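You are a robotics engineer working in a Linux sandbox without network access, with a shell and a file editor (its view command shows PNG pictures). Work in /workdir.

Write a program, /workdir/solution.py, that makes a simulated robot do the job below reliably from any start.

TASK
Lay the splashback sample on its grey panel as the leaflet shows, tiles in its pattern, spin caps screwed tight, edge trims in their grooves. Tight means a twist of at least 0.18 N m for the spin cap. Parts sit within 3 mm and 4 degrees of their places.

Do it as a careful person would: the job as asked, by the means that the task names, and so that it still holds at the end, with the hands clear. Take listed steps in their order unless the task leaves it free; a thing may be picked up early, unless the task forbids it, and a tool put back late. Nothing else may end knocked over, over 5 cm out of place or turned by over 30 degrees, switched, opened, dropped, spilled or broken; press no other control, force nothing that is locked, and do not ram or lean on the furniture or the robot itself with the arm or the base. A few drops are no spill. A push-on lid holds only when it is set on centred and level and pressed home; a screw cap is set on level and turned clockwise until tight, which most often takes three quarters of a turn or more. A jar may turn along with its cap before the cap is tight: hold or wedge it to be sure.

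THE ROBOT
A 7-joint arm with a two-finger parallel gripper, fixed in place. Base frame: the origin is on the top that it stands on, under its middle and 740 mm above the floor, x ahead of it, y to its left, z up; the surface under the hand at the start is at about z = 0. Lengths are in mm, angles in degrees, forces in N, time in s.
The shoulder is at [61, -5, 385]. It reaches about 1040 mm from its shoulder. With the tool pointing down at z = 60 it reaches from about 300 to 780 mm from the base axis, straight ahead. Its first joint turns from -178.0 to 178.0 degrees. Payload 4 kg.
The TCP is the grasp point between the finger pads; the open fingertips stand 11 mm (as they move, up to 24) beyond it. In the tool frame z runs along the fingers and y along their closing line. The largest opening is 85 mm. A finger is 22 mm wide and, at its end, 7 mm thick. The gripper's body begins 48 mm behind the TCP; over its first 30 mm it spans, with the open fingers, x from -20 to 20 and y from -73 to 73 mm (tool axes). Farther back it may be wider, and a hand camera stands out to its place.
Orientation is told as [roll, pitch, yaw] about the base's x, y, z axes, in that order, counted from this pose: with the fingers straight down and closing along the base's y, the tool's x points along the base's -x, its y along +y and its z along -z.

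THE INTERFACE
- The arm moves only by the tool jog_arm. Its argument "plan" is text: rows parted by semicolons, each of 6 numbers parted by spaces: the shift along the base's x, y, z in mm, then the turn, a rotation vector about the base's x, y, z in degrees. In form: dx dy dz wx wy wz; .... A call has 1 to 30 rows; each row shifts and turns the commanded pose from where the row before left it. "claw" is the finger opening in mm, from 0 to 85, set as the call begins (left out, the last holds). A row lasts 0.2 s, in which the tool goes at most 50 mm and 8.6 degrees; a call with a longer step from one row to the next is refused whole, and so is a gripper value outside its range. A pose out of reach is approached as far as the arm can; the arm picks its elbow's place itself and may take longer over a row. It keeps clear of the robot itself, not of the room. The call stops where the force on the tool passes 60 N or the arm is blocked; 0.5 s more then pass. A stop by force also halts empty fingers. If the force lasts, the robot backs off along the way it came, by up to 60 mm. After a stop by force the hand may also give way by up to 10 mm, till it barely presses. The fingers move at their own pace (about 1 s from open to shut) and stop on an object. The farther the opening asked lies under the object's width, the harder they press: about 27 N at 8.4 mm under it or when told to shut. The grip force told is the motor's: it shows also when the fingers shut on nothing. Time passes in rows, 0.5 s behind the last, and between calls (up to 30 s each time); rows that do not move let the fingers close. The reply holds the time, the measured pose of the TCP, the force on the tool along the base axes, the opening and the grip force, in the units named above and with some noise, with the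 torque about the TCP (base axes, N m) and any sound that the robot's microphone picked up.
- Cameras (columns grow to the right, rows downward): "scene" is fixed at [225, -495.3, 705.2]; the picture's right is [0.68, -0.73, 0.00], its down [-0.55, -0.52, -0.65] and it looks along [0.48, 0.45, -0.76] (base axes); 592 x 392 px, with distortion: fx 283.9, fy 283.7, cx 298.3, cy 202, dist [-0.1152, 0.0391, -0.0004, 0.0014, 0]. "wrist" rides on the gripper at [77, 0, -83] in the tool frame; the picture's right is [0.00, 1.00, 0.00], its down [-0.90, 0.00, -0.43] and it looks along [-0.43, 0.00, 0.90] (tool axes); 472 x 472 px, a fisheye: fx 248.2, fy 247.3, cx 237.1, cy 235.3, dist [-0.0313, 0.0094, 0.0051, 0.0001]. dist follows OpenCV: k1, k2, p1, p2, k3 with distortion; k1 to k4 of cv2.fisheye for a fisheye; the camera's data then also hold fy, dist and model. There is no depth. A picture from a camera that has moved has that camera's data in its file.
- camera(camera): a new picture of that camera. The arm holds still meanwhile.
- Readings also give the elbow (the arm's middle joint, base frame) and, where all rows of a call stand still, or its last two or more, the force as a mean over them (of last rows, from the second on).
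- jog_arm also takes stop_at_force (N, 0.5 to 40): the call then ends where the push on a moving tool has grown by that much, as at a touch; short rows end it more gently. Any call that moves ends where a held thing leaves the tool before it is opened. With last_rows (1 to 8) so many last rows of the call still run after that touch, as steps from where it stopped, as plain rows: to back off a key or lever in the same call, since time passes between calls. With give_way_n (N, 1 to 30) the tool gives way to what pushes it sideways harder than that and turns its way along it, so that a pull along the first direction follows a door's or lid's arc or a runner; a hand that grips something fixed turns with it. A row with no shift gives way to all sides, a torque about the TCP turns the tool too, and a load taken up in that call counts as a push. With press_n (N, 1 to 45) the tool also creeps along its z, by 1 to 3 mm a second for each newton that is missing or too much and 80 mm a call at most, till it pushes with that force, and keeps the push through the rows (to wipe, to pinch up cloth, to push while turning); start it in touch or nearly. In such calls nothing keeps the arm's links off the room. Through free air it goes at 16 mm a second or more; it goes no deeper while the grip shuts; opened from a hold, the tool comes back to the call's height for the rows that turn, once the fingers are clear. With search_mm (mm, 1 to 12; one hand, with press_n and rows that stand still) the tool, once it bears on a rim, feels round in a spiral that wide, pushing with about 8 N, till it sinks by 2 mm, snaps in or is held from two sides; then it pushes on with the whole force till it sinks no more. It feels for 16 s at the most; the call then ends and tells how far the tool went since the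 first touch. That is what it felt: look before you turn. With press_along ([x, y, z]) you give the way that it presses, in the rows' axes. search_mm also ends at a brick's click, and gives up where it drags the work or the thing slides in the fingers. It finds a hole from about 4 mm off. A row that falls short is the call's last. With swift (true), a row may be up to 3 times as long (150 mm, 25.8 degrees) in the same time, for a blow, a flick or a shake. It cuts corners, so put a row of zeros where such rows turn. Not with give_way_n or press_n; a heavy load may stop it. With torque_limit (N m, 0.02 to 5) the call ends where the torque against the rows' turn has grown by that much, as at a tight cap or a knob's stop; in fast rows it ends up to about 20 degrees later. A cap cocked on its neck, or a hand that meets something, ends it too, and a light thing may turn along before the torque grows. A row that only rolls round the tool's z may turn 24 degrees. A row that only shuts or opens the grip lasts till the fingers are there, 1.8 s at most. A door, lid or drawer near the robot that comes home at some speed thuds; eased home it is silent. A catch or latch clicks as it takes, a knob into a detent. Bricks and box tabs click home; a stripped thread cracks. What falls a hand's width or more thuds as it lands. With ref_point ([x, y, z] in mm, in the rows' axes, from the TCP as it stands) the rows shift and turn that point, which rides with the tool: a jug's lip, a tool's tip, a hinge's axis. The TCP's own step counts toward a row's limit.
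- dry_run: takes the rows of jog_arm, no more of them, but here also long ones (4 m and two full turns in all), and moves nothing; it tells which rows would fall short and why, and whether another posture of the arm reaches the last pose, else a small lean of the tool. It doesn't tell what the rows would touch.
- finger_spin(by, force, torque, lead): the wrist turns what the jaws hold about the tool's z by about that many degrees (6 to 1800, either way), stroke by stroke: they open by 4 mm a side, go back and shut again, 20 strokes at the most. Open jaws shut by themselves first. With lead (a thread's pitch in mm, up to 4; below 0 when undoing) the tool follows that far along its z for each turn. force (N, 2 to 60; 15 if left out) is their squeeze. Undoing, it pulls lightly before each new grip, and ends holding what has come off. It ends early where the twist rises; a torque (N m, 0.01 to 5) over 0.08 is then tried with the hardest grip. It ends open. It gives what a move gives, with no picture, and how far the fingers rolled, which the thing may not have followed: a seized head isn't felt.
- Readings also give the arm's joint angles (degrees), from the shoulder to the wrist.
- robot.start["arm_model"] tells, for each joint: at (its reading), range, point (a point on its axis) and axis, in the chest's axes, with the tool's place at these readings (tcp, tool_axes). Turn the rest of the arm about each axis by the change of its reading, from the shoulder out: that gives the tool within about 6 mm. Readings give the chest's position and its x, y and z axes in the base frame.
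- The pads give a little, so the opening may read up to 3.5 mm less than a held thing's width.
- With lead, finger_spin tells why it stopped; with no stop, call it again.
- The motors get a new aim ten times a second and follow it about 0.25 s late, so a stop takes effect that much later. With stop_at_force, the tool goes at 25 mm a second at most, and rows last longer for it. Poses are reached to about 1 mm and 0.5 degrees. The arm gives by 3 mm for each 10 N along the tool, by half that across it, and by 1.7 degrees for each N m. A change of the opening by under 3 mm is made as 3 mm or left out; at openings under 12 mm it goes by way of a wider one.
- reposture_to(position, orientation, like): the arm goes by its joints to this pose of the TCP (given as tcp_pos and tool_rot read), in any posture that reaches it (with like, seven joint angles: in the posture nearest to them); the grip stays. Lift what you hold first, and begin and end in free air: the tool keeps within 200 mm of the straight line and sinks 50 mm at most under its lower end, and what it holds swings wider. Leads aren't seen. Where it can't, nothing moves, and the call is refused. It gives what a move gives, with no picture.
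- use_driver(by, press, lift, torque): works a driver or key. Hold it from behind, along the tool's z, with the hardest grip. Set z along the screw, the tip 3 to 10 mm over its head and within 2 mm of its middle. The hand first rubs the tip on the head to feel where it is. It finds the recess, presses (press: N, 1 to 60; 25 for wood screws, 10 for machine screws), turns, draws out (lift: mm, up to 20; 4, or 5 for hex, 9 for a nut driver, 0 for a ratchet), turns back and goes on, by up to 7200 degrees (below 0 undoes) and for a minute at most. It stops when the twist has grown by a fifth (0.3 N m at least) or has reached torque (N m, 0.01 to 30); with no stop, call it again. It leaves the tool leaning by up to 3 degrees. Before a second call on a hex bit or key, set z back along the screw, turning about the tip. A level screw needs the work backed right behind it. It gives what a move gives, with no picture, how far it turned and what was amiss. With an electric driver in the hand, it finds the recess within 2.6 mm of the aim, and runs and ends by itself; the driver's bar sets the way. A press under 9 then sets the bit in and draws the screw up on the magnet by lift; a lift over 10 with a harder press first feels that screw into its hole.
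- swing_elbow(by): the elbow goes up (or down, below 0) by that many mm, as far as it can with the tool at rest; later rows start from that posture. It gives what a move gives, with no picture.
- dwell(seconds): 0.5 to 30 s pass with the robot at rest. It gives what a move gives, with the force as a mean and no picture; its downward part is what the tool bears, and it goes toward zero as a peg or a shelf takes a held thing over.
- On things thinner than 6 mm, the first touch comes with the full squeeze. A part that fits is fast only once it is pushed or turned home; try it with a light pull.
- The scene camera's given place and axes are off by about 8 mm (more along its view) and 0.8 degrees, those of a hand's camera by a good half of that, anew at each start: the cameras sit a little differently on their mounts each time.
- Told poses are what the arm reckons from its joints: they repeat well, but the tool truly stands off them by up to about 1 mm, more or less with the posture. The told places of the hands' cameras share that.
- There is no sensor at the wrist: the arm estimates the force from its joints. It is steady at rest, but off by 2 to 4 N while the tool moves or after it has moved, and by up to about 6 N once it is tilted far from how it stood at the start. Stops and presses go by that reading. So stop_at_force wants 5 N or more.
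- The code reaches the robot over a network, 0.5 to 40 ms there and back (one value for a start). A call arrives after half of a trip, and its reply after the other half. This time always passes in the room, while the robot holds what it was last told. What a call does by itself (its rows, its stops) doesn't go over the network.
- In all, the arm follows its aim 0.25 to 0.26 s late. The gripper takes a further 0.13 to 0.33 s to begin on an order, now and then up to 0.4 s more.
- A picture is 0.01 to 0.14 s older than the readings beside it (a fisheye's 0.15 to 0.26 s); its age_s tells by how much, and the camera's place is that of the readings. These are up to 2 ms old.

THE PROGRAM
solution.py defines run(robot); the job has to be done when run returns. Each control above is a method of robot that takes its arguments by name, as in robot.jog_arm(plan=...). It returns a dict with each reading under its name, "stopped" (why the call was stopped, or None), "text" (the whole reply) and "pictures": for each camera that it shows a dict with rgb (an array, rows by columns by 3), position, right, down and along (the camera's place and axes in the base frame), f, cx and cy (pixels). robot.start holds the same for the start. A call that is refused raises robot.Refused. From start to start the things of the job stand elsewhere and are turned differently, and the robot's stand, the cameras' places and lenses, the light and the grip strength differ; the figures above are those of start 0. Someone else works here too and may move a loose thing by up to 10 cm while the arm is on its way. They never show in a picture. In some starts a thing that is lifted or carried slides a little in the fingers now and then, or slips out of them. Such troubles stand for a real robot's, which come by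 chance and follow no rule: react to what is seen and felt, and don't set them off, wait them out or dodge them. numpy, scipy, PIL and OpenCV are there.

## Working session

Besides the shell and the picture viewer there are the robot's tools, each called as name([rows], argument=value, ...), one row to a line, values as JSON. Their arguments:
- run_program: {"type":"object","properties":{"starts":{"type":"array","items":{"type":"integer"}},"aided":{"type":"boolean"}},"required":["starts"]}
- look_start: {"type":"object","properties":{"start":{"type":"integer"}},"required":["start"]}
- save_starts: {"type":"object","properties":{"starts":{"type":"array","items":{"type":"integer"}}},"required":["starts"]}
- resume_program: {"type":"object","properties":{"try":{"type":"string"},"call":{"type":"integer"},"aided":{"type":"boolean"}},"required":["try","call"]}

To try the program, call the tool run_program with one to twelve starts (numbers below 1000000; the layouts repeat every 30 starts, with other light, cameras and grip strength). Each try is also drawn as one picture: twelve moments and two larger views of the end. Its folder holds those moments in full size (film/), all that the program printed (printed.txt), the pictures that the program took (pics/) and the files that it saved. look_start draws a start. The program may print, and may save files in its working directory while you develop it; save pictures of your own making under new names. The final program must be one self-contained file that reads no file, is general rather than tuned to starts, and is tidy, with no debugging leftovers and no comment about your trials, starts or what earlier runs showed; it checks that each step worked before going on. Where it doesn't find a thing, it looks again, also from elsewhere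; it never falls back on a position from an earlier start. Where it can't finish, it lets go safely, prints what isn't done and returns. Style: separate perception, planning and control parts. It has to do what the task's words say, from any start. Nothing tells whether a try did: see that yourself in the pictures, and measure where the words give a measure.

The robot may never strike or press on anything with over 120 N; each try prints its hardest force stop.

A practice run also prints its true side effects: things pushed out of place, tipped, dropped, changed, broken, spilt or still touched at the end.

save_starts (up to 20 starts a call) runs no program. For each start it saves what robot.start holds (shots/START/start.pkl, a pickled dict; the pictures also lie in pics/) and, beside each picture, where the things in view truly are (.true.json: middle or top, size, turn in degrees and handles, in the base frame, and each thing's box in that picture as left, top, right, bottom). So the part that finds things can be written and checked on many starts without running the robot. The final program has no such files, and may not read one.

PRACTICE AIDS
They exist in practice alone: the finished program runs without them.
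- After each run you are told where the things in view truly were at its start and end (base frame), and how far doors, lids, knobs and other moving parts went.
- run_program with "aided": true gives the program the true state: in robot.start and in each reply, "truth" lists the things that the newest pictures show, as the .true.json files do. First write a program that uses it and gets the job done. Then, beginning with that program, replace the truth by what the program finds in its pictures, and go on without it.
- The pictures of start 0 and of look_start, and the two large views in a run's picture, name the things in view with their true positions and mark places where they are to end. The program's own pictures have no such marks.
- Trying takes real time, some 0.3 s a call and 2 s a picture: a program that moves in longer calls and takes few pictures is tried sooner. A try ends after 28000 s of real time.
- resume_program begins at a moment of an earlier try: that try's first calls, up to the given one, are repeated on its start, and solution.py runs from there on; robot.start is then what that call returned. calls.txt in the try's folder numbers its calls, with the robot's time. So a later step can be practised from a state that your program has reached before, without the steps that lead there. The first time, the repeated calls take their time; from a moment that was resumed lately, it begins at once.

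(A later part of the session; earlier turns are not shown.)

```bash
cd /workdir && cat src/a_head.py src/b_shapes.py src/c_cam.py
```

```text
"""Lay the splashback sample: posts, three rows of tiles, spin caps, edge trims.

Lengths are in mm, angles in degrees, poses are 4 x 4 matrices in the base frame.
The file has five parts: geometry, perception, planning, control and the job itself.
"""
import collections
import functools
import itertools

import cv2
import numpy as np
from scipy import ndimage
from scipy.optimize import least_squares, linear_sum_assignment
from scipy.spatial.transform import Rotation

# ======================================================================== geometry

X, Y, Z = np.eye(3)
TOOL_DOWN = np.diag([-1.0, 1.0, -1.0])


def unit(v):
    v = np.asarray(v, float)
    return v / (np.linalg.norm(v, axis=-1, keepdims=True) + 1e-12)


def turn(axis, degrees=1.0):
    """Rotation matrix for the rotation vector axis * degrees."""
    return Rotation.from_rotvec(np.asarray(axis, float) * degrees, degrees=True).as_matrix()


def turn_vector(R):
    return Rotation.from_matrix(R).as_rotvec(degrees=True)


def pose(p=(0, 0, 0), R=np.eye(3)):
    T = np.eye(4)
    T[:3, :3], T[:3, 3] = R, p
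    return T


def flat_pose(x, y, z, yaw):
    return pose((x, y, z), turn(Z, yaw))


def inverse(T):
    return pose(-T[:3, :3].T @ T[:3, 3], T[:3, :3].T)


def apply(T, points):
    return np.asarray(points, float) @ T[:3, :3].T + T[:3, 3]


def shifted(T, d):
    """The pose moved along the base axes."""
    return pose(T[:3, 3] + d, T[:3, :3])


def yaw_of(T):
    return np.degrees(np.arctan2(T[1, 0], T[0, 0]))


def tilt_of(T):
    return np.degrees(np.arccos(np.clip(T[2, 2], -1, 1)))


def difference(A, B):
    """Shift and rotation vector, in base axes, that take pose A to pose B."""
    return np.r_[B[:3, 3] - A[:3, 3], turn_vector(B[:3, :3] @ A[:3, :3].T)]


def apart(A, B):
    """Distance and angle between two poses."""
    d = difference(A, B)
    return np.linalg.norm(d[:3]), np.linalg.norm(d[3:])


def between(A, B, share):
    d = difference(A, B) * share
    return pose(A[:3, 3] + d[:3], turn(d[3:]) @ A[:3, :3])


def pointing_down(p, yaw):
    return pose(p, turn(Z, yaw) @ TOOL_DOWN)


def fingertip(gap):
    """How far the fingertips stand beyond the TCP; they swing forward as they shut."""
    return np.sqrt(57.15 ** 2 - (gap / 2 - 5.3) ** 2) - 32.4


class Box:
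    """A box: its pose and half its size."""
    CORNERS = np.array(list(itertools.product((-1, 1), repeat=3)), float)

    def __init__(self, T, half):
        self.T, self.half = T, np.array(half, float)
        reach = np.abs(T[:3, :3]) @ self.half
        self.low, self.high = T[:3, 3] - reach, T[:3, 3] + reach

    @staticmethod
    def span(x, y, z):
        ends = np.array([x, y, z], float)
        return Box(pose(ends.mean(1)), np.abs(ends[:, 1] - ends[:, 0]) / 2)

    @staticmethod
    def bar(a, b, width, thickness):
        """A bar between two points (y, z) of the plane x = 0."""
        d = np.subtract(b, a)
        R = turn(X, -np.degrees(np.arctan2(d[0], d[1])))
        return Box(pose(np.r_[0, np.add(a, b) / 2], R), (width / 2, thickness / 2, np.hypot(*d) / 2 + thickness / 2))

    def moved(self, T):
        return Box(T @ self.T, self.half)

    def grown(self, margin):
        return Box(self.T, self.half + margin)

    def corners(self):
        return apply(self.T, self.CORNERS * self.half)

    def _grid(self, step, bounds):
        ticks = [np.linspace(-1, 1, int(np.ceil(2 * h / step)) + 1) for h in self.half]
        grid = np.stack(np.meshgrid(*ticks), -1).reshape(-1, 3)
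        return apply(self.T, grid[np.sum(np.abs(grid) > 0.999, 1) >= bounds] * self.half)

    def outline(self, step):
        return self._grid(step, 2)

    def surface(self, step):
        return self._grid(step, 1)

    def distance(self, points):
        """Signed distance of the points from the box."""
        d = np.abs((points - self.T[:3, 3]) @ self.T[:3, :3]) - self.half
        return np.linalg.norm(np.maximum(d, 0), axis=-1) + np.minimum(d.max(-1), 0)

    def hides(self, points, eye):
        """Whether the box lies between the eye and each point."""
        local, eye = apply(inverse(self.T), points), apply(inverse(self.T), eye)
        half, ray = self.half - 0.15, eye - local + 1e-9
        a, b = (-half - local) / ray, (half - local) / ray
        return np.maximum(np.minimum(a, b).max(1), 0) < np.minimum(np.maximum(a, b).min(1), 1)


def clearance(points, boxes, enough=30.0):
    """The least distance of the points from the table and the boxes, or `enough` if it is more."""
    least = min(enough, points[:, 2].min())
    low, high = points.min(0), points.max(0)
    for box in boxes:
        margin = max(least, 0)
        if np.all(box.low - margin < high) and np.all(box.high + margin > low):
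            near = points[points[:, 2] < box.high[2] + margin]
            least = min(least, box.distance(near).min(initial=least))
    return least


CAMERA = np.array([77.0, 0.0, -83.0])     # the hand's camera, in the tool frame


@functools.lru_cache(None)
def hand_boxes(gap):
    """The hand in the tool frame: pads, finger links, body, then the three things fixed to the wrist."""
    tip, y = fingertip(gap), gap / 2
    knuckle = np.array([y + 7.4, tip - 50])
    crank = np.array([65.0 + 3 * (85 - gap) / 85, -92 + 0.27 * (85 - gap)])
    boxes = []
    for s in (1, -1):
        mirror = np.array([s, 1])
        boxes += [Box.span((-11, 11), (s * y, s * (y + 7.3)), (tip - 38, tip)),
                  Box.span((-8, 8), (s * (y + 7), s * (y + 13.5)), (tip - 45, tip - 9)),
                  Box.bar(mirror * knuckle, mirror * (knuckle + [18, -7]), 30, 15),
                  Box.bar(mirror * knuckle, mirror * [12.7, -83], 39, 13),
                  Box.bar(mirror * (knuckle + [18, -7]), mirror * crank, 36, 14)]
    return boxes + [Box.span((-30, 30), (-43, 43), (-100, -68)), Box.span((-39, 39), (-45, 45), (-175, -84)),
                    Box.span((38, 104), (-24, 24), (-122, -72)), Box.span((-60, -38), (-30, 30), (-140, -82)),
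                    Box.span((38, 92), (-48, 48), (-185, -135))]


class Shape:
    """A rigid thing: boxes for its bulk, and points on the edges that a camera can see.

    Each edge point has a direction along the edge, the normals of its two faces, and a
    direction in which the picture gets brighter (zero if that is not known).
    """

    def __init__(self, name, boxes, step=2.0):
        self.name, self.boxes, self.step = name, boxes, step
        self.hiders = boxes
        self.edges = np.zeros((0, 5, 3))
        self.rounded = np.zeros(0, bool)
        self.beyond = np.zeros((0, 3))      # points just off its ends, where its colour must stop

    def points(self):
        return np.concatenate([box.surface(5.0) for box in self.boxes])

    def middle(self):
        return (self.points.min(0) + self.points.max(0)) / 2

    def skin(self, T):
        """Points well inside the faces that look up when the thing lies at the pose T."""
        axis = np.argmax(np.abs(T[2, :3]))
        up, points = np.eye(3)[axis] * np.sign(T[2, axis]), []
        for box in self.boxes:
            inner = Box(box.T, np.maximum(box.half - 2.5, 0.01)).surface(max(4.0, box.half.max() / 6))
            height = inner @ up
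            points.append(inner[height > height.max() - 0.1] + 2 * up)
        return apply(T, np.concatenate(points))

    def resting(self, R, x, y, floor):
        """The pose in which it is turned by R, with its middle over (x, y) and its lowest point on the floor."""
        middle = R @ self.middle
        return pose((x - middle[0], y - middle[1], floor - np.min(self.points @ R[2])), R)

    def line(self, a, b, face=Z, other=Z, brighter=(0, 0, 0), rounded=False):
        a, b = np.array(a, float), np.array(b, float)
        count = max(1, int(round(np.linalg.norm(b - a) / self.step)))
        points = a + np.outer((np.arange(count) + 0.5) / count, b - a)
        rest = np.tile([unit(b - a), face, other, brighter], (count, 1, 1))
        self.edges = np.r_[self.edges, np.concatenate([points[:, None], rest], 1)]
        self.rounded = np.r_[self.rounded, np.full(count, rounded)]

    def rectangle(self, x, y, z, outside=0):
        """The outline of a flat mark; `outside` is 1 if its surroundings are brighter."""
        for s, u, v in zip((-1, 1), x, y):
            self.line((u, y[0], z), (u, y[1], z), brighter=outside * s * X)
            self.line((x[0], v, z), (x[1], v, z), brighter=outside * s * Y)

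    def box_edges(self, box, keep=lambda middle: True, bevel=0.0):
        """The box's edges; with a bevel, the two faces at an edge each end that much short of it."""
        for axis, s, t in itertools.product(range(3), (-1, 1), (-1, 1)):
            along, u, v = np.roll(np.eye(3), -axis, 0) * [[1], [s], [t]]
            middle, reach = box.T[:3, 3] + (u + v) * box.half, along * (box.half - bevel)
            for face, other, inward in ((u, u, v), (v, v, u)) if bevel else ((u, v, u),):
                if keep(middle):
                    self.line(middle - bevel * inward - reach, middle - bevel * inward + reach, face, other)

    def visible(self, eye):
        """The edge points that show from the eye, which is given in the thing's frame."""
        sight = unit(eye - self.edges[:, 0])
        a, b = np.sum(sight * self.edges[:, 2], 1), np.sum(sight * self.edges[:, 3], 1)
        edges = self.edges[np.where(self.rounded, a * b < 0, np.maximum(a, b) > 0.12)]
        for box in self.hiders:
            edges = edges[~box.hides(edges[:, 0], eye)]
        return edges


# The panel's frame lies in its top face: x along it, y from the worktop edge to the leaflet.
# A part's frame lies in the middle of its underside, with z up and x along its length.
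PANEL_TOP, TRAY_TOP, POCKET, POCKET_DEPTH = 24.0, 9.0, 27.0, 5.5
PITCH = np.array([104.0, 54.0])
POCKETS = [PITCH * (i, j) / 2 for j in (1, -1) for i in (-1, 1)]
GROOVE_X, GROOVE_Y, GROOVE_WIDTH = 161.0, 86.0, 4.5
POST_HEIGHT, TILE_HEIGHT, CAP_HEIGHT, TRIM_HEIGHT, TONGUE = 43.0, 10.0, 24.5, 25.0, 6.0
BISCUIT = 3.0                       # a tile's sides are bare up to this height
SHEET = pose(R=turn(X, 60))         # the leaflet's face, from the middle of its foot


def panel_shape():
    shape = Shape("panel", [Box.span((-175, 175), (-105, 105), (-PANEL_TOP, 0))], 3.0)
    ends = np.array([-0.5, 0.5])
    for x, y in POCKETS:
        shape.rectangle(x + POCKET * ends, y + POCKET * ends, 0, 1)
    for x in (-GROOVE_X, GROOVE_X):
        shape.rectangle(x + GROOVE_WIDTH * ends, (-68, 68), 0, 1)
    shape.rectangle((-141, 141), GROOVE_Y + GROOVE_WIDTH * ends, 0, 1)
    shape.rectangle((-55, 55), (-102.5, -88), 0)
    return shape


def leaflet_shape():
    shape = Shape("leaflet", [], 10.0)
    shape.rectangle((-214.5, 214.5), (0, 305), 0)
    shape.step = 3.0
    shape.rectangle((45, 161), (13, 82.5), 0, 1)
    shape.edges = shape.edges @ SHEET[:3, :3].T
    return shape


def post_shape():
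    base, arm, tip, half, neck = Box.span((-13, 13), (-13, 13), (0, 4)), 7.0, 5.6, 1.5, POST_HEIGHT - 2.5
    shape = Shape("post", [base, Box.span((-arm, arm), (-half, half), (4, POST_HEIGHT)),
                           Box.span((-half, half), (-arm, arm), (4, POST_HEIGHT))], 1.2)
    shape.hiders = [base] + [Box(box.T, box.half - np.where(box.half > 2, 1.0, 0)) for box in shape.boxes[1:]]
    shape.box_edges(base)
    for u, v in ((X, Y), (Y, X), (-X, Y), (-Y, X)):
        top = Z * POST_HEIGHT
        shape.line(u * tip - v * half + top, u * tip + v * half + top, Z, Z, -u)
        for side in (v, -v):
            shape.line((u + side) * half + top, u * tip + side * half + top, Z, Z, -side)
            shape.line(u * arm + side * half + Z * 4, u * arm + side * half + Z * neck, u, side)
    return shape


def cap_shape():
    shape = Shape("cap", [Box(flat_pose(0, 0, CAP_HEIGHT / 2, yaw), (13.2, 4.6, CAP_HEIGHT / 2)) for yaw in (0, 45, 90, 135)], 3.0)
    shape.hiders = []
    count = 32
    for angle in np.arange(count) * 360 / count:
        out, before, after = (turn(Z, angle + k * 180 / count) @ X for k in (0, -1, 1))
        side = np.cross(Z, out)
        for up, z in ((Z, CAP_HEIGHT), (-Z, 0)):
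            shape.line(out * 13.3 - side + Z * z, out * 13.3 + side + Z * z, up, out)
            shape.line(out * 7.8 - side + Z * z, out * 7.8 + side + Z * z, up, up, out)
        shape.line(out * 14, out * 14 + Z * CAP_HEIGHT, before, after, rounded=True)
    return shape


def tile_shape():
    shape = Shape("tile", [Box.span((-50, 50), (-25, 25), (0, TILE_HEIGHT))], 2.5)
    shape.box_edges(shape.boxes[0], bevel=0.25)
    for out, along in ((X * 50, Y * 25), (-X * 50, Y * 25), (Y * 25, X * 50), (-Y * 25, X * 50)):
        shape.line(out - along + Z * BISCUIT, out + along + Z * BISCUIT, unit(out), unit(out))
    return shape


def trim_shape(name, length, tongue):
    shape = Shape(name, [Box.span((-length / 2, length / 2), (-6, 6), (TONGUE, TRIM_HEIGHT)),
                         Box.span((-tongue / 2, tongue / 2), (-2, 2), (0, TONGUE))], 2.5)
    shape.box_edges(shape.boxes[0], bevel=0.35)
    shape.box_edges(shape.boxes[1], lambda middle: middle[2] < TONGUE - 1)
    shape.beyond = np.array([(s * (length / 2 + d), 0, 20) for s in (-1, 1) for d in (7, 12, 17)])
    return shape


def tray_shape(racks):
    shape = Shape("tray", [Box.span((-114.5, 114.5), (-167.5, 167.5), (0, TRAY_TOP))], 4.0)
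    shape.box_edges(shape.boxes[0], lambda middle: middle[2] > TRAY_TOP - 1)
    shape.boxes += [Box.span((x - 7.5, x + 7.5), y, (TRAY_TOP, TRAY_TOP + 7.5)) for x, y in racks]
    return shape


PANEL, LEAFLET, POST, CAP, TILE = panel_shape(), leaflet_shape(), post_shape(), cap_shape(), tile_shape()
SHORT_TRIM, LONG_TRIM = trim_shape("short trim", 156, 136), trim_shape("long trim", 300, 280)
TILE_TRAY, PARTS_TRAY = tray_shape([]), tray_shape([(7, (-10, 110)), (52, (-110, 10)), (97, (-130, 130))])

# ====================================================================== perception

PAINTS = {"grey": (-0.01, 0.01), "cream": (0.03, -0.085), "wood": (0.10, -0.17), "brown": (0.12, -0.07),
          "blue": (-0.33, 0.33), "green": (-0.45, -0.16), "red": (0.70, -0.30)}     # chroma against the grey panel


def chroma(tone):
    """Log red and log blue over green."""
    return tone[..., [0, 2]] - tone[..., [1]]


class Optics:
    """What is learnt about the hand's camera: its error on its bracket, and the chroma that it gives to grey."""

    def __init__(self):
        self.mount, self.grey = np.eye(4), np.zeros(2)


class View:
    """A picture of the hand's fisheye camera."""

    def __init__(self, picture, tool, gap, optics):
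        u, _, v = np.linalg.svd(np.array([picture["right"], picture["down"], picture["along"]], float).T)
        self.told, self.tool, self.gap, self.optics = pose(picture["position"], u @ v), tool, gap, optics
        self.focal = np.array([picture["f"], picture["fy"]])
        self.centre = np.array([picture["cx"], picture["cy"]])
        self.lens = np.r_[np.array(picture["dist"], float)[::-1], 1.0]
        self.rgb = np.asarray(picture["rgb"], np.float32)
        self.tone = np.log(cv2.GaussianBlur(self.rgb, (0, 0), 0.6) + 12)
        self.clear = self._clear_pixels()
        self.grain = self._grain()

    @property
    def pose(self):
        return self.told @ self.optics.mount

    def pixels(self, local):
        """Pixels of points given in the camera's frame."""
        r = np.hypot(local[..., 0], local[..., 1]) + 1e-9
        angle = np.minimum(np.arctan2(r, local[..., 2]), 1.5)
        return local[..., :2] * (angle * np.polyval(self.lens, angle ** 2) / r)[..., None] * self.focal + self.centre

    def project(self, points):
        return self.pixels(apply(inverse(self.pose), points))

    def rays(self, pixels):
        m = (np.asarray(pixels, float) - self.centre) / self.focal
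        angle = bent = np.linalg.norm(m, axis=-1) + 1e-9
        for _ in range(6):
            angle = bent / np.polyval(self.lens, angle ** 2)
        return np.concatenate([m * (np.sin(angle) / bent)[..., None], np.cos(angle)[..., None]], -1) @ self.pose[:3, :3].T

    def shows(self, points):
        """For each point, whether it is in the picture and not behind the hand."""
        return sample(self.clear, self.project(points)) > 0.99

    def paints(self):
        """For each paint a mask of the pixels whose colour is nearest to it."""
        tone = cv2.GaussianBlur(self.tone, (0, 0), 0.9)
        nearest = np.linalg.norm((chroma(tone) - self.optics.grey)[:, :, None] - list(PAINTS.values()), axis=3).argmin(2)
        masks = {paint: np.float32(nearest == k) * self.clear for k, paint in enumerate(PAINTS)}
        usual = np.median(tone[self.clear > 0, 1])
        masks["grey"] *= tone[..., 1] > usual - 0.6
        masks["cream"] *= tone[..., 1] > usual - 0.25
        return masks

    def ground(self, pixels, height):
        """Where the rays through the pixels meet the level plane at that height."""
        rays, eye = self.rays(pixels), self.pose[:3, 3]
        return eye + rays * ((height - eye[2]) / np.minimum(rays[..., 2], -0.05))[..., None]

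    def _grain(self):
        """The direction of the edges, as a vector of twice its angle, with a length near 1 on a clear edge."""
        grey = self.tone.mean(2, keepdims=True)
        layers = np.dstack([grey, 1.7 * cv2.GaussianBlur(self.tone - grey, (0, 0), 0.8)])
        dx, dy = (cv2.Sobel(layers, -1, *d, scale=1 / 8) for d in ((1, 0), (0, 1)))
        moments = cv2.GaussianBlur(np.dstack([(dy * dy - dx * dx).sum(2), -2 * (dx * dy).sum(2), (dx * dx + dy * dy).sum(2)]), (0, 0), 1.0)
        return moments[..., :2] / (moments[..., 2:] + 0.035 ** 2) * self.clear[..., None]

    def _clear_pixels(self):
        """1 where the picture shows the room, 0 on the hand itself and outside the lens's circle."""
        clear = np.zeros(self.rgb.shape[:2], np.uint8)
        cv2.circle(clear, tuple(int(c) for c in self.centre), 254, 1, -1)
        to_camera = inverse(self.pose) @ self.tool
        for box in hand_boxes(self.gap)[:-3]:
            outline = self.pixels(apply(to_camera, box.outline(4.0)))
            cv2.fillConvexPoly(clear, cv2.convexHull(np.round(outline).astype(np.int32)), 0)
        return cv2.erode(clear, np.ones((5, 5), np.uint8), borderValue=0).astype(np.float32)


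def sample(image, pixels):
    """The image's values at the pixels (any shape ending in 2); 0 outside."""
    flat = np.asarray(pixels, np.float32).reshape(-1, 2)
    spare = -len(flat) % 512
    grid = np.r_[flat, np.zeros((spare, 2), np.float32)].reshape(-1, 512, 2)
    values = cv2.remap(image, grid, None, cv2.INTER_LINEAR).reshape(len(flat) + spare, -1)[:len(flat)]
    return values.reshape(pixels.shape[:-1] + image.shape[2:])
```

```bash
cd /workdir && cat src/d_fit.py src/e_find.py
```

```text
class Matches:
    """For one picture: where the edges of a shape were found, near where they were expected."""

    def __init__(self, view, shape, relative, reach, hiders=()):
        eye = inverse(relative)[:3, 3]
        edges = shape.visible(eye)
        for box in hiders:
            edges = edges[~box.hides(edges[:, 0], eye)]
        at, ahead, aside = (view.pixels(apply(relative, edges[:, 0] + 0.2 * d)) for d in (0, edges[:, 1], edges[:, 4]))
        normal = unit(ahead - at) @ [[0, 1], [-1, 0]]
        offsets = np.arange(-reach - 1, reach + 1.01, 0.5)
        keep = sample(view.clear, at[:, None] + normal[:, None] * np.array([-1.5, 1.5])[:, None]).min(1, initial=1) > 0.99 \
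            if len(edges) else np.zeros(0, bool)
        self.view, self.points, self.normal, at = view, edges[keep, 0], normal[keep], at[keep]
        self.weight = self.found = self.strength = np.zeros(len(at))
        if not len(at):
            return
        along = self.normal @ [[0, 1], [-1, 0]]
        line = at[:, None] + self.normal[:, None] * offsets[:, None]
        profile = sum(sample(view.tone, line + k * along[:, None]) for k in (-1, 0, 1)) / 3
        slope = profile[:, 2:] - profile[:, :-2]
        grey = slope.mean(2)
        contrast = np.sqrt(grey ** 2 + 3 * np.sum((slope - grey[..., None]) ** 2, 2))
        sign = np.sign(np.round(np.sum((aside[keep] - at) * self.normal, 1), 6))
        contrast *= grey * sign[:, None] >= 0
        left, mid, right = contrast[:, :-2], contrast[:, 1:-1], contrast[:, 2:]
        nearness = np.exp(-(offsets[2:-2] / reach) ** 2)
        merit = np.sqrt(mid) * nearness * ((mid >= left) & (mid >= right) & (mid > 0.018))
        pick = np.arange(len(at)), merit.argmax(1)
        a, b, c = left[pick], mid[pick], right[pick]
        self.found = np.sum(at * self.normal, 1) + offsets[2:-2][pick[1]] + 0.25 * (a - c) / (a - 2 * b + c - 1e-9)
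        self.strength = b * (merit[pick] > 0)
        self.weight = np.minimum(self.strength / 0.08, 1)

    def errors(self, relative):
        """How far, in pixels, each edge point lies off its match for this pose in the camera's frame."""
        return np.sum(self.view.pixels(apply(relative, self.points)) * self.normal, 1) - self.found


def adjust(shape, views, relatives, stiffness, reaches, hiders=()):
    """Find the numbers x for which the shape, at the camera-frame poses relatives(x), lies on its edges.

    `stiffness` holds each number near 0. Returns x, and the share of the edges that was found.
    """
    x, steps = np.zeros(len(stiffness)), np.eye(len(stiffness)) * 0.05
    for reach in reaches:
        matches = [Matches(view, shape, T, reach, hiders) for view, T in zip(views, relatives(x))]
        weight = np.concatenate([m.weight for m in matches])
        if np.count_nonzero(weight) < 8:
            return x, 0.0

        def errors(x):
            return np.concatenate([m.errors(T) for m, T in zip(matches, relatives(x))])

        error = errors(x)
        J = np.stack([errors(x + step) - error for step in steps], 1) / 0.05
        for _ in range(4):
            w = weight / (1 + (error / (0.15 + 0.15 * reach)) ** 2)
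            step = -np.linalg.solve(J.T @ (J * w[:, None]) + np.diag(np.add(stiffness, 0.05)), J.T @ (w * error) + stiffness * x)
            x, error = x + step, error + J @ step
    return x, float(np.sum(weight * np.exp(-(error / 0.8) ** 2)) / (len(weight) + 15))


def nudged(T, x):
    """The pose shifted by x[:3] and turned about its own origin by x[3:], in base axes."""
    return pose(T[:3, 3] + x[:3], turn(x[3:6]) @ T[:3, :3])


ANY_WAY, SLIDING, RISING = np.eye(6), np.eye(6)[[0, 1, 5]], np.eye(6)[[0, 1, 2, 5]]
SURE = 0.30        # the score from which a fit counts as the thing


def fit(shape, T, views, free=ANY_WAY, reaches=(5, 3, 2, 1.5), stiffness=0.02, hiders=()):
    """The pose near T that matches the pictures best, moved only along the rows of `free`, and its score."""
    cameras = [inverse(view.pose) for view in views]
    local = [box.moved(inverse(T)) for box in hiders]

    def relatives(x):
        moved = nudged(T, x @ free)
        return [camera @ moved for camera in cameras]

    x, score = adjust(shape, views, relatives, stiffness * np.ones(len(free)), reaches, local)
    return nudged(T, x @ free), score


def lattice(*ranges):
    return np.array(list(itertools.product(*ranges)), float)


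def painted(shape, T, shifts, views, paint):
    """For each shift, the share of the shape's upper faces that shows the paint, less what shows it beyond its ends."""
    def share(points):
        pixels = [view.project(points + shifts[:, None]) for view in views]
        return sum(sample(view.paints[paint], at).sum(1) for view, at in zip(views, pixels)) \
            / (1 + sum(sample(view.clear, at).sum(1) for view, at in zip(views, pixels)))

    return share(shape.skin(T)) - (0.3 * share(apply(T, shape.beyond)) if len(shape.beyond) else 0)


def search(shape, poses, shifts, views, keep=3, paint=None, points=60):
    """The few best of the given poses, each moved by the shift that lays its edges on those of the pictures."""
    results = []
    for T in poses:
        colour = painted(shape, T, shifts, views, paint) if paint else np.zeros(len(shifts))
        likely = colour >= colour.max() - 0.25
        total, seen = np.zeros(np.sum(likely)), 0.1 * points * len(views)
        for view in views:
            edges = shape.visible(apply(inverse(T), view.pose[:3, 3]))
            edges = edges[::len(edges) // points + 1]
            if len(edges):
                at = apply(T, edges[:, 0])
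                dx, dy = unit(view.project(apply(T, edges[:, 0] + 0.2 * edges[:, 1])) - view.project(at)).T
                pixels = view.project(at + shifts[likely, None])
                total = total + np.einsum("snk,nk->s", sample(view.grain, pixels), np.c_[dx * dx - dy * dy, 2 * dx * dy])
                seen = seen + sample(view.clear, pixels).sum(1)
        merit = total / seen + 0.7 * colour[likely]
        results.append((merit.max(), shifted(T, shifts[likely][merit.argmax()])))
    return [T for _, T in sorted(results, key=lambda result: -result[0])[:keep]]


def facing(views, point, count):
    """The nearest few pictures that show the point."""
    around = point + lattice((-12, 12), (-12, 12), [0])
    return sorted((view for view in views if view.shows(around).all()), key=lambda view: np.linalg.norm(view.pose[:3, 3] - point))[:count]


def best_fit(shape, guesses, views, **options):
    return max((fit(shape, T, views, **options) for T in guesses), key=lambda result: result[1], default=(None, 0.0))


def blobs(mask, least):
    """The pixels (column, row) of each patch of the mask that has at least so many."""
    labels, _ = ndimage.label(mask)
    found = [np.argwhere(labels[box] == n + 1)[:, ::-1] + (box[1].start, box[0].start)
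             for n, box in enumerate(ndimage.find_objects(labels)) if labels[box].size >= least]
    return [pixels.astype(float) for pixels in found if len(pixels) >= least]


def main_axis(points):
    """Middle, heading and spreads (along, across) of points on a level plane."""
    spread, axes = np.linalg.eigh(np.cov(points[:, :2].T))
    return points.mean(0), np.degrees(np.arctan2(axes[1, 1], axes[0, 1])), np.sqrt(12 * np.abs(spread[::-1]))


def find_panel(views):
    """The panel's pose and its score, starting from the yellow label on its near edge."""
    guesses = []
    for view in views:
        r, g, b = np.moveaxis(cv2.GaussianBlur(view.tone, (0, 0), 1.0), 2, 0)
        yellow = np.minimum(r, g + 0.15) - b
        stands_out = yellow - cv2.morphologyEx(yellow, cv2.MORPH_OPEN, np.ones((41, 41), np.uint8))
        for pixels in blobs(cv2.dilate(np.uint8((stands_out > 0.3) & (yellow > 0.5)), np.ones((3, 3))) * view.clear, 60):
            middle, heading, (length, width) = main_axis(view.ground(pixels, PANEL_TOP))
            if 50 < length < 160 and width < 35 and np.hypot(*middle[:2]) < 800:
                poses = [flat_pose(*middle, heading + turned) @ pose((0, 95, 0)) for turned in (-3, 0, 3, 177, 180, 183)]
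                shifts = lattice(range(-24, 25, 4), (-4, 0, 4), [0]) @ turn(Z, heading).T
                guesses += search(PANEL, poses, shifts, [view], keep=1)
    T, score = best_fit(PANEL, guesses, views, free=RISING, reaches=(9, 6, 4, 3, 2))
    return (T if T is None else shifted(T, Z * (PANEL_TOP - T[2, 3]))), score


def calibrate(views, panel):
    """Work out the camera's error on its bracket from pictures of the panel; returns the panel's pose and a score."""
    optics, shifts = views[0].optics, lattice(range(-16, 17, 2), range(-16, 17, 2), [0])
    poses = [panel @ flat_pose(0, 0, z, yaw) for z in range(-12, 13, 4) for yaw in (-1.5, 0, 1.5)]
    fits = [(view, *best_fit(PANEL, search(PANEL, poses, shifts, [view], 2, points=150), [view])) for view in views]
    seen = [(view, inverse(view.pose) @ T) for view, T, score in fits if score > SURE]
    if not seen:
        return panel, 0.0

    def misfit(x):
        errors = [difference(view.told @ nudged(np.eye(4), x) @ T, nudged(panel, x[6:] @ SLIDING)) for view, T in seen]
        return np.r_[np.ravel(errors * np.array([1, 1, 1, 2, 2, 2])), x[:6] / [4, 4, 8, 0.5, 0.5, 0.5]]

    def relatives(x):
        return [inverse(view.told @ nudged(mount, x)) @ nudged(panel, x[6:] @ SLIDING) for view, _ in seen]

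    x = least_squares(misfit, np.zeros(9), loss="soft_l1").x
    mount, panel = nudged(np.eye(4), x), nudged(panel, x[6:] @ SLIDING)
    x, score = adjust(PANEL, [view for view, _ in seen], relatives, np.r_[0.2, 0.2, 0.05, 5, 5, 5, 0, 0, 0], (4, 3, 2, 1.5))
    optics.mount = nudged(mount, x)
    return nudged(panel, x[6:] @ SLIDING), score


def find_leaflet(views, panel):
    """The pose of the leaflet's foot, which stands somewhere behind the panel, and its score."""
    poses = [panel @ flat_pose(0, 0, -PANEL_TOP, yaw) for yaw in range(-20, 21, 2)]
    shifts = lattice(range(-140, 141, 5), range(100, 281, 4), [0]) @ panel[:3, :3].T
    return best_fit(LEAFLET, search(LEAFLET, poses, shifts, views, keep=4), views, free=SLIDING)


def find_tray(shape, views, leaflet, side):
    """The pose of the tray on that side (-1 is left) of the leaflet, and its score."""
    poses = [leaflet @ flat_pose(340 * side, -120, 0, yaw) for yaw in range(-12, 13)]
    shifts = lattice(range(-72, 73, 4), range(-72, 73, 4), [0]) @ leaflet[:3, :3].T
    views = facing(views, poses[0][:3, 3], 4)
    return best_fit(shape, search(shape, poses, shifts, views), views, free=SLIDING)


COLOURS = ("blue", "green", "cream")
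PRINTED_CHROMA = np.array([[-0.30, 0.30], [-0.40, -0.17], [0.05, -0.13]])     # against the paper


def shade(views, points):
    """The median tone at the points, over all pictures that show them."""
    tones = np.concatenate([sample(view.tone, view.project(points))[view.shows(points)] for view in views])
    return np.median(tones, 0) if len(tones) else None


def read_pattern(views, leaflet):
    """The colour that the leaflet's view from above gives each tile, by (column, row); None if it is unclear."""
    patch, cells = lattice((-8, -4, 0, 4, 8), (-3, 0, 3), [0]), list(itertools.product((-1, 0, 1), repeat=2))
    paper = shade(views, apply(leaflet @ SHEET, patch + (26, 45, 0)))
    tones = [shade(views, apply(leaflet @ SHEET, patch + (103 + 34.5 * i, 48 + 17.9 * j, 0))) for i, j in cells]
    if paper is None or any(tone is None for tone in tones):
        return None
    misfit = np.linalg.norm(chroma(np.array(tones) - paper)[:, None] - PRINTED_CHROMA, axis=2)
    chosen = linear_sum_assignment(np.repeat(misfit, 3, 1))[1] // 3
    return {cell: COLOURS[k] for cell, k in zip(cells, chosen)} if np.sum(chosen != misfit.argmin(1)) == 0 else None
```

```bash
cd /workdir && cat src/f_room.py src/k_kin.py src/l_route.py
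```

```text
KIT = {"blue": (TILE, "blue", 3), "green": (TILE, "green", 3), "cream": (TILE, "cream", 3), "cap": (CAP, "red", 4),
       "long trim": (LONG_TRIM, "grey", 1), "short trim": (SHORT_TRIM, "grey", 2), "post": (POST, "grey", 4)}
ROBOT_STAND = [Box.span((-100, 123), (-131, 220), (76, 103)), Box.span((-105, 105), (-105, 105), (0, 76)),
               Box.span((-90, -20), (137, 207), (0, 900)), Box.span((-85, 115), (-85, 85), (0, 330))]
LEAFLET_SHEET = Box.span((-218, 218), (0, 310), (-25, 1)).moved(SHEET)
FURNITURE = [LEAFLET_SHEET, Box.span((-218, 218), (60, 240), (0, 105)), Box.span((-260, 420), (215, 800), (0, 450))]
BEHIND_ROBOT = Box.span((-1500, 1500), (-1500, -680), (0, 1500))
BENCH = Box.span((-565, 620), (-600, 195), (-50, 80))      # these four in the leaflet's frame


class Part:
    """A part of the kit and where it is. `slot` is the place in the sample that it fills, if it does."""

    def __init__(self, kind, T, score):
        self.kind, self.T, self.score, self.slot = kind, T, score, None
        self.shape, self.paint, _ = KIT[kind]

    @property
    def middle(self):
        return apply(self.T, self.shape.middle)

    def boxes(self):
        return [box.moved(self.T) for box in self.shape.boxes]


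class Room:
    """What is known of the things around the robot."""

    def __init__(self):
        self.panel = self.leaflet = None
        self.trays, self.parts = [], []
        self.unexplored = 275.0         # below this height there may be things that are not known yet

    def furniture(self):
        return [] if self.leaflet is None else [box.moved(self.leaflet) for box in FURNITURE]

    def floors(self):
        things = self.trays + ([] if self.panel is None else [(PANEL, self.panel)])
        return [box.moved(T) for shape, T in things for box in shape.boxes]

    def part_boxes(self, but=None):
        return [box for part in self.parts if part is not but for box in part.boxes()]

    def obstacles(self, but=None):
        unknown = [] if self.leaflet is None else [BEHIND_ROBOT.moved(self.leaflet)]
        if self.unexplored:
            unknown.append(Box.span((-2000, 2000), (-2000, 2000), (0, self.unexplored)))
        return ROBOT_STAND + self.furniture() + self.floors() + self.part_boxes(but) + unknown

    def levels(self, point, reach):
        """The heights of what a thing near the point may rest on."""
        placed = [box for part in self.parts if part.slot and part.shape is TILE for box in part.boxes()]
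        boxes = [box for box in self.floors() + placed if box.distance(np.r_[point[:2], box.T[2, 3]]) < reach]
        covered = any(box.distance(np.r_[point[:2], box.high[2]]) < 0.01 and box.grown((-reach, -reach, 1)).distance(np.r_[point[:2], box.high[2]]) < 0 for box in boxes)
        return sorted({round(box.high[2]) for box in boxes} | (set() if covered else {0}))

    def missing(self, kind):
        return KIT[kind][2] - sum(part.kind == kind for part in self.parts)

    def add(self, part, views):
        """Take in a part. If the kit is complete already, it must be a known one that has been moved here."""
        if self.missing(part.kind) <= 0:
            stale = [other for other in self.parts if other.kind == part.kind and not other.slot
                     and not any(self.in_sight(other, view) for view in views)]
            if part.score < 0.42 or not stale:
                return False
            self.parts.remove(min(stale, key=lambda other: np.linalg.norm(other.middle - part.middle)))
        self.parts.append(part)
        return True

    def in_sight(self, part, view):
        """Whether the picture shows most of the part, from near by and from above."""
        points, eye = part.shape.skin(part.T), view.pose[:3, 3]
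        hidden = np.any([box.hides(points, eye) for box in self.hiders(part.middle, part)], 0)
        return np.mean(view.shows(points) & ~hidden) > 0.6 and unit(eye - part.middle)[2] > 0.6

    def hiders(self, point, but=None, reach=60):
        near = [box for box in self.part_boxes(but) if box.distance(point) < reach]
        return near + ROBOT_STAND[:1] + self.furniture()[:1]


def attitudes(shape, heading):
    """The ways in which a part may be turned: first the usual ones, then the rare ones."""
    def turned(headings, tips, rolls=(0,)):
        return [turn(Z, a) @ turn(X, b) @ turn(Z, c) for a in headings for b in tips for c in rolls]

    if shape is TILE:
        return turned(heading + np.arange(0, 180, 6), [0]), \
            turned(heading + np.arange(0, 180, 10), (-15, 15)) + turned(heading + np.arange(0, 180, 10), (-12, 12), [90])
    if shape is POST:
        return turned(range(0, 90, 10), [0]), \
            turned(range(0, 360, 12), (99, 85)) + turned(range(0, 360, 20), (25, 60), (0, 30, 60))
    if shape is CAP:
        return turned([0], [0]), turned(range(0, 180, 12), [90]) + turned(range(0, 360, 30), (25, 60))
    return turned(heading + np.arange(-3, 3.1, 1), (0, 90, -90)), turned(heading + np.arange(-6, 6.1, 1.5), (180, 45, -45, 135, -135))


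def judge(kind, T, views, room, but=None, free=ANY_WAY, reaches=(5, 3, 2, 1.5)):
    """Fit a part of that kind near the pose T; returns its pose and a score from its edges and its colour."""
    shape, paint, _ = KIT[kind]
    point = apply(T, shape.middle)
    T, score = fit(shape, T, views, free, reaches, hiders=room.hiders(point, but, 60 + np.ptp(shape.points[:, 0]) / 2))
    colour = np.mean(sorted(painted(shape, T, np.zeros((1, 3)), [view], paint)[0] for view in views)[-2:])
    sunk = -min(clearance(apply(T, shape.points), room.part_boxes(but)), 0)
    return T, score * np.clip(colour / 0.8, 0, 1) * np.clip(1.6 - sunk / 4, 0, 1)


def settle(kind, T, score, views, room, but=None):
    """A part that seems to lie flat on a known level is fitted again as doing so, which is more exact."""
    shape, axis = KIT[kind][0], np.argmax(np.abs(T[2, :3]))
    up, middle = T[:3, axis] * np.sign(T[2, axis]), apply(T, shape.middle)
    if up[2] > np.cos(np.radians(7)):
        R = turn(unit(np.cross(up, Z)), np.degrees(np.arccos(min(up[2], 1)))) @ T[:3, :3]
        flat = [shape.resting(R, *middle[:2], level) for level in room.levels(middle, 12)]
        for guess in flat:
            if abs(apply(guess, shape.middle)[2] - middle[2]) < 4:
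                level, level_score = judge(kind, guess, views, room, but, SLIDING, (4, 2, 1.5))
                if level_score > 0.8 * score:
                    return level, max(score, level_score)
    return T, score


def identify(kind, points, views, room):
    """The best pose of a part of that kind that makes a patch of colour, given as points, and its score."""
    shape, paint, _ = KIT[kind]
    middle, heading, (length, _) = main_axis(points)
    views, size = facing(views, middle, 3), np.ptp(shape.points[:, 0])
    along, across = (max(12, abs(size - length) / 2 + 8) if size > 50 else 12), (21 if shape is TILE else 12)
    levels = np.array(room.levels(middle, size / 2 + 8), float)
    shifts = lattice(np.arange(-along, along + 1, 3), np.arange(-across, across + 1, 3 if shape is TILE else 2), levels) @ turn(Z, heading).T
    best = (None, 0.0)
    for turns in attitudes(shape, heading):
        if views and best[1] < 0.5:
            guesses = search(shape, [shape.resting(R, *middle[:2], 0) for R in turns], shifts, views[:2], 5, paint)
            best = max([best] + [judge(kind, T, views, room) for T in guesses], key=lambda result: result[1])
    return settle(kind, *best, views, room) if best[1] else best


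def patches(view, paint, room):
    """The patches of a paint that lie on the bench, each as points on the table's plane."""
    mask = view.paints[paint]
    if paint == "grey":
        outline = view.project(PANEL.boxes[0].moved(room.panel).grown(2).outline(10))
        on_panel = cv2.fillConvexPoly(np.zeros(mask.shape, np.uint8), cv2.convexHull(np.round(outline).astype(np.int32)), 1)
        green = view.rgb[..., 1].astype(np.uint8)
        mask = mask * ((on_panel == 0) | (green > 1.13 * cv2.medianBlur(green, 61)))
    eye, found = view.pose[:3, 3], []
    for pixels in blobs(cv2.morphologyEx(mask, cv2.MORPH_OPEN, np.ones((4, 4), np.uint8)), 40):
        points = view.ground(pixels[::len(pixels) // 400 + 1], 0.0)
        hidden = np.any([box.grown(4).hides(points, eye) for box in ROBOT_STAND + room.furniture()], 0)
        keep = ~hidden & (BENCH.moved(room.leaflet).distance(points) < 0) & (unit(eye - points)[:, 2] > 0.55)
        if keep.mean() > 0.3:
            cut = sample(cv2.erode(view.clear, np.ones((7, 7)), borderValue=0), pixels).min() < 1 or not keep.all()
            found.append((cut, np.linalg.norm(points.mean(0) - eye), points[keep], len(pixels) / len(points), eye))
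    return found


def discover(views, room):
    """Add to the room those parts in the pictures that are not known yet."""
    for paint in ("blue", "green", "red", "cream", "grey"):
        kinds = [kind for kind in KIT if KIT[kind][1] == paint]
        failed = []
        for *_, points, pixels_each, eye in sorted((p for view in views for p in patches(view, paint, room)), key=lambda p: p[:2]):
            while True:
                near = [box.grown(4) for box in room.part_boxes() if box.distance(points).min() < 70]
                points = points[~np.any([box.hides(points, eye) for box in near] + [np.zeros(len(points))], 0)]
                area = len(points) * pixels_each * (np.linalg.norm(points.mean(0) - eye) / 248) ** 2 if len(points) > 8 else 0
                if area < (1200 if KIT[kinds[0]][0] is TILE else 220):
                    break
                floor = room.levels(points.mean(0), 1)[-1]
                raised = eye + (points - eye) * (1 - (floor + 16) / eye[2])
                middle, _, (length, _) = main_axis(raised)
                if sum(np.linalg.norm(middle - other) < 15 for other in failed) > 1:
                    break
                fits = [(kind, *identify(kind, raised, views, room)) for kind in kinds
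                        if paint != "grey" or (length > 70) != (kind == "post") or 55 < length < 110]
                kind, T, score = max(fits, key=lambda result: result[2], default=(None, None, 0))
                if score < SURE or not room.add(Part(kind, T, score), views):
                    failed.append(middle)
                    break


def review(views, room):
    """Bring the loose parts up to date with new pictures: forget those that are gone, add those that have come."""
    for part in [part for part in room.parts if not part.slot]:
        seen = [view for view in facing(views, part.middle, 3) if room.in_sight(part, view)]
        if seen:
            T, score = settle(part.kind, *judge(part.kind, part.T, seen, room, part), seen, room, part)
            colour = max(painted(part.shape, part.T, np.zeros((1, 3)), [view], part.paint)[0] for view in seen)
            if score >= SURE and len(seen) > 1:
                part.T, part.score = T, score
            elif (score < 0.6 * SURE or apart(T, part.T)[0] > 6) and colour < 0.7 and fit(part.shape, part.T, seen, SLIDING, (2, 1.5))[1] < SURE:
                room.parts.remove(part)
    discover(views, room)


def in_hand(part, grasp, view):
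    """The grasp as the picture shows it, and its score. Between the pads a part can only slide and swivel."""
    axes, believed = np.kron(np.eye(2), view.tool[:3, :3].T), view.tool @ inverse(grasp)
    kept = fit(part.shape, believed, [view], axes, (3, 2, 1.5), np.array([1.5, 3, 5, 8, 4, 6]))
    pads = view.tool @ pose(Z * 15)
    poses = [pads @ pose(R=turn(Y, a)) @ inverse(pads) @ believed for a in range(-42, 43, 3)]
    shifts = lattice(np.arange(-14, 15, 2), [0], np.arange(-4, 15, 2)) @ axes[:3, :3]
    guesses = [believed] + search(part.shape, poses, shifts, [view], 3, part.paint)
    slid = best_fit(part.shape, guesses, [view], free=axes, stiffness=np.array([0.05, 2, 0.05, 5, 0.1, 5]))
    T, score = slid if slid[1] > 1.15 * kept[1] + 0.03 else kept
    return inverse(T) @ view.tool, score

class Kinematics:
    """Joint angles for tool poses, one answer for each place of the elbow and flip of the wrist."""
    SWIVELS = np.array([0, 15, -15, 30, -30, 45, -45, 60, -60, 75, -75], float)
    MAST = np.array([-55.0, 172.0])        # the upright pole on the robot's own foot plate

    def __init__(self, start):
        model, chest = start["arm_model"], np.array(start["chest position"])
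        self.axes, self.points = unit(model["axis"]), np.array(model["point"]) + chest
        self.at, self.limits = np.array(model["at"]), np.array(model["range"])
        self.tool = pose(np.array(model["tcp"]) + chest, np.array(model["tool_axes"]).T)
        tool, joints = self.forward(np.zeros((1, 7)))
        self.shoulder = np.r_[joints[0, 0, :2], joints[0, 1, 2]]
        self.upper, self.fore, self.hand = np.diff(np.r_[joints[0, [1, 3, 5], 2], tool[0, 2, 3]])

    def forward(self, q):
        """Tool poses and a point on each joint for the rows of joint angles q."""
        R, p, joints = np.tile(np.eye(3), (len(q), 1, 1)), np.zeros((len(q), 3)), []
        for axis, point, change in zip(self.axes, self.points, (q - self.at).T):
            joints.append(R @ point + p)
            R = R @ Rotation.from_rotvec(np.outer(change, axis), degrees=True).as_matrix()
            p = joints[-1] - R @ point
        T = np.tile(np.eye(4), (len(q), 1, 1))
        T[:, :3, :3], T[:, :3, 3] = R @ self.tool[:3, :3], R @ self.tool[:3, 3] + p
        return T, np.stack(joints, 1)

    def links(self, q):
        """Points along the middle of the arm, from above the shoulder to the flange."""
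        joints = self.forward(q)[1][:, [1, 3, 5, 6]]
        share = np.array([0.25, 0.5, 0.75, 1])[:, None]
        return (joints[:, :-1, None] * (1 - share) + joints[:, 1:, None] * share).reshape(len(q), -1, 3)[:, 1:]

    def _solve(self, wrist, R, swivel, flip):
        reach = np.linalg.norm(wrist - self.shoulder, axis=1)
        line = unit(wrist - self.shoulder)
        side = unit(np.cross(Z, line))
        rise = np.arccos(np.clip((self.upper ** 2 + reach ** 2 - self.fore ** 2) / (2 * self.upper * reach), -1, 1))
        out = np.cos(swivel)[:, None] * np.cross(line, side) + np.sin(swivel)[:, None] * side
        upper = np.cos(rise)[:, None] * line + np.sin(rise)[:, None] * out
        fore = unit(line * reach[:, None] - upper * self.upper)
        ahead = np.where(np.sum(upper[:, :2] * line[:, :2], 1) < 0, -1, 1)
        q1, q2 = np.arctan2(ahead * upper[:, 1], ahead * upper[:, 0]), ahead * np.arccos(upper[:, 2])
        arm = Rotation.from_euler("ZY", np.c_[q1, q2])
        local = arm.inv().apply(fore)
        q3, q4 = np.arctan2(local[:, 1], local[:, 0]), np.arccos(np.clip(local[:, 2], -1, 1))
        W = (arm * Rotation.from_euler("ZY", np.c_[q3, q4])).inv().as_matrix() @ R @ turn(Z, 180)
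        q5, q6 = np.arctan2(flip * W[:, 1, 2], flip * W[:, 0, 2]), flip * np.arccos(np.clip(W[:, 2, 2], -1, 1))
        q7 = np.arctan2(flip * W[:, 2, 1], -flip * W[:, 2, 0])
        return np.degrees(np.c_[q1, q2, -q3, q4, -q5, q6, -q7])

    def postures(self, tools):
        """Joint angles (poses, choices, 7) and the strain of each, which is infinite where out of reach."""
        tools, choices = np.reshape(tools, (-1, 4, 4)), 2 * len(self.SWIVELS)
        T = np.repeat(tools, choices, 0)
        swivel = np.tile(np.radians(self.SWIVELS), 2 * len(tools))
        flip = np.tile(np.repeat([1, -1], len(self.SWIVELS)), len(tools))
        wrist = T[:, :3, 3] - self.hand * T[:, :3, 2]
        q = self._solve(wrist, T[:, :3, :3], swivel, flip)
        q = self._solve(2 * wrist - self.forward(q)[1][:, 5], T[:, :3, :3], swivel, flip)
        room = np.minimum(q - self.limits[:, 0], self.limits[:, 1] - q)
        strain = np.sum(np.clip(1 - room / [30, 20, 30, 6, 35, 20, 35], 0, None) ** 2, 1) * 4
        wrist_freedom = np.hypot(np.sin(np.radians(q[:, 5])), 0.4 * np.cos(np.radians(q[:, 4])))
        strain += 8 * np.clip(1 - wrist_freedom / 0.45, 0, None) ** 2 + 2 * np.clip(1 - np.abs(q[:, 1]) / 15, 0, None)
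        strain += 1.3 * np.abs(swivel) + 0.5 * (flip < 0) + np.clip(1 - q[:, 3] / 25, 0, None) * 3
        strain[np.any(room < [5, 5, 5, 1, 8, 4, 8], 1) | (q[:, 3] < 10)] = np.inf
        mast = np.linalg.norm(self.links(q)[..., :2] - self.MAST, axis=2).min(1)
        strain += np.where(mast < 110, np.inf, 2 * np.clip((170 - mast) / 60, 0, None) ** 2)
        return q.reshape(-1, choices, 7), strain.reshape(-1, choices)



@functools.lru_cache(None)
def hand_points(gap, step):
    boxes = hand_boxes(gap)
    return np.concatenate([box.surface(step if box.high[2] > -15 else 2.5 * step) for box in boxes])


ARM_RADIUS = 65.0
JOINT_COST = np.array([1, 1, 1.5, 1, 1.5, 1.5, 0.7]) / 200


class Router:
    """Finds postures for tool poses, and ways between them that keep clear of the room."""

    def __init__(self, kinematics, room):
        self.kinematics, self.room = kinematics, room

    def options(self, tools, near):
        """For each tool pose its cheapest posture, coming from the joint angles `near`, and the cost."""
        q, strain = self.kinematics.postures(tools)
        cost = strain + np.abs(q - near) @ JOINT_COST
        pick = np.arange(len(q)), cost.argmin(1)
        return q[pick], cost[pick]

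    def leg_clearance(self, a, b, body):
        """The clearance of the arm, and of the points `body` on its tool, at steps from joint angles a to b."""
        q = np.linspace(a, b, int(np.abs(b - a).max() / 3) + 2)
        tools, links = self.kinematics.forward(q)[0], self.kinematics.links(q)
        obstacles, furniture = self.room.obstacles(), self.room.furniture()
        return np.array([min(clearance(apply(tool, body), obstacles), clearance(link, furniture, 100) - ARM_RADIUS)
                         for tool, link in zip(tools, links)])

    def _clear(self, way, body):
        first, last = (self.leg_clearance(q, q, body)[0] for q in (way[0], way[-1]))
        gaps = np.concatenate([self.leg_clearance(a, b, body) for a, b in zip(way, way[1:])])
        steps = np.arange(len(gaps))
        return np.all(gaps >= np.minimum(22, np.minimum(first - 2 + 2 * steps, last - 2 + 2 * steps[::-1])))

    def _ways(self, a, b):
        yield [a, b]
        tools = self.kinematics.forward(np.array([a, b, (a + b) / 2]))[0]
        for height in (110, 160, 230, 320, 400):
            raised = [shifted(T, Z * max(0, height - T[2, 3])) for T in tools]
            raised[2] = pointing_down(raised[2][:3, 3], yaw_of(raised[2]) + 180)
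            inner = shifted(raised[2], unit(raised[2][:3, 3] * (1, 1, 0)) * (400 - np.hypot(*raised[2][:2, 3])))
            stops = []
            for T, old, near in zip(raised + [inner], list(tools) + [None], (a, b, (a + b) / 2, (a + b) / 2)):
                q, cost = (near[None], [0]) if old is not None and np.allclose(T, old) else self.options(T, near)
                stops.append([q[0]] if np.isfinite(cost[0]) else [])
            for middle in ([], stops[2], stops[3]):
                yield [a] + stops[0] + middle + stops[1] + [b]

    def route(self, a, b, body):
        """Postures that lead from a to b in short legs, or None."""
        for way in self._ways(a, b):
            if self._clear(way, body):
                legs = [(p, q) for p, q in zip(way, way[1:]) if np.abs(q - p).max() > 0.01]
                return [stop for p, q in legs for stop in np.linspace(p, q, int(np.abs(q - p)[:6].max() / 70) + 2)[1:]]
        return None

    def viewpoints(self, point, height, near, body, yaws=None):
        """Postures that put the camera about `height` over the point, with the tool near one of the yaws; the best first."""
        outward = unit((point - self.kinematics.shoulder) * (1, 1, 0))
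        tools, penalty = [], []
        for turned, rise, out, lean in itertools.product(range(-150, 181, 30), (0, 50, 110), (0, 70, -70, 150), (0, 20)):
            yaw = turned + (yaws[0] if yaws else 0)
            R = turn(np.cross(Z, outward), lean) @ turn(Z, yaw) @ TOOL_DOWN
            tools.append(pose(point + Z * (height + rise) + outward * out - R @ CAMERA, R))
            off = min(abs((yaw - wanted + 180) % 360 - 180) for wanted in yaws or [yaw])
            penalty.append(rise / 35 + abs(out) / 50 + lean / 12 + off / 25)
        q, cost = self.options(np.array(tools), near)
        cost += penalty
        return (q[k] for k in np.argsort(cost) if np.isfinite(cost[k]) and self.leg_clearance(q[k], q[k], body)[0] >= 22)
```

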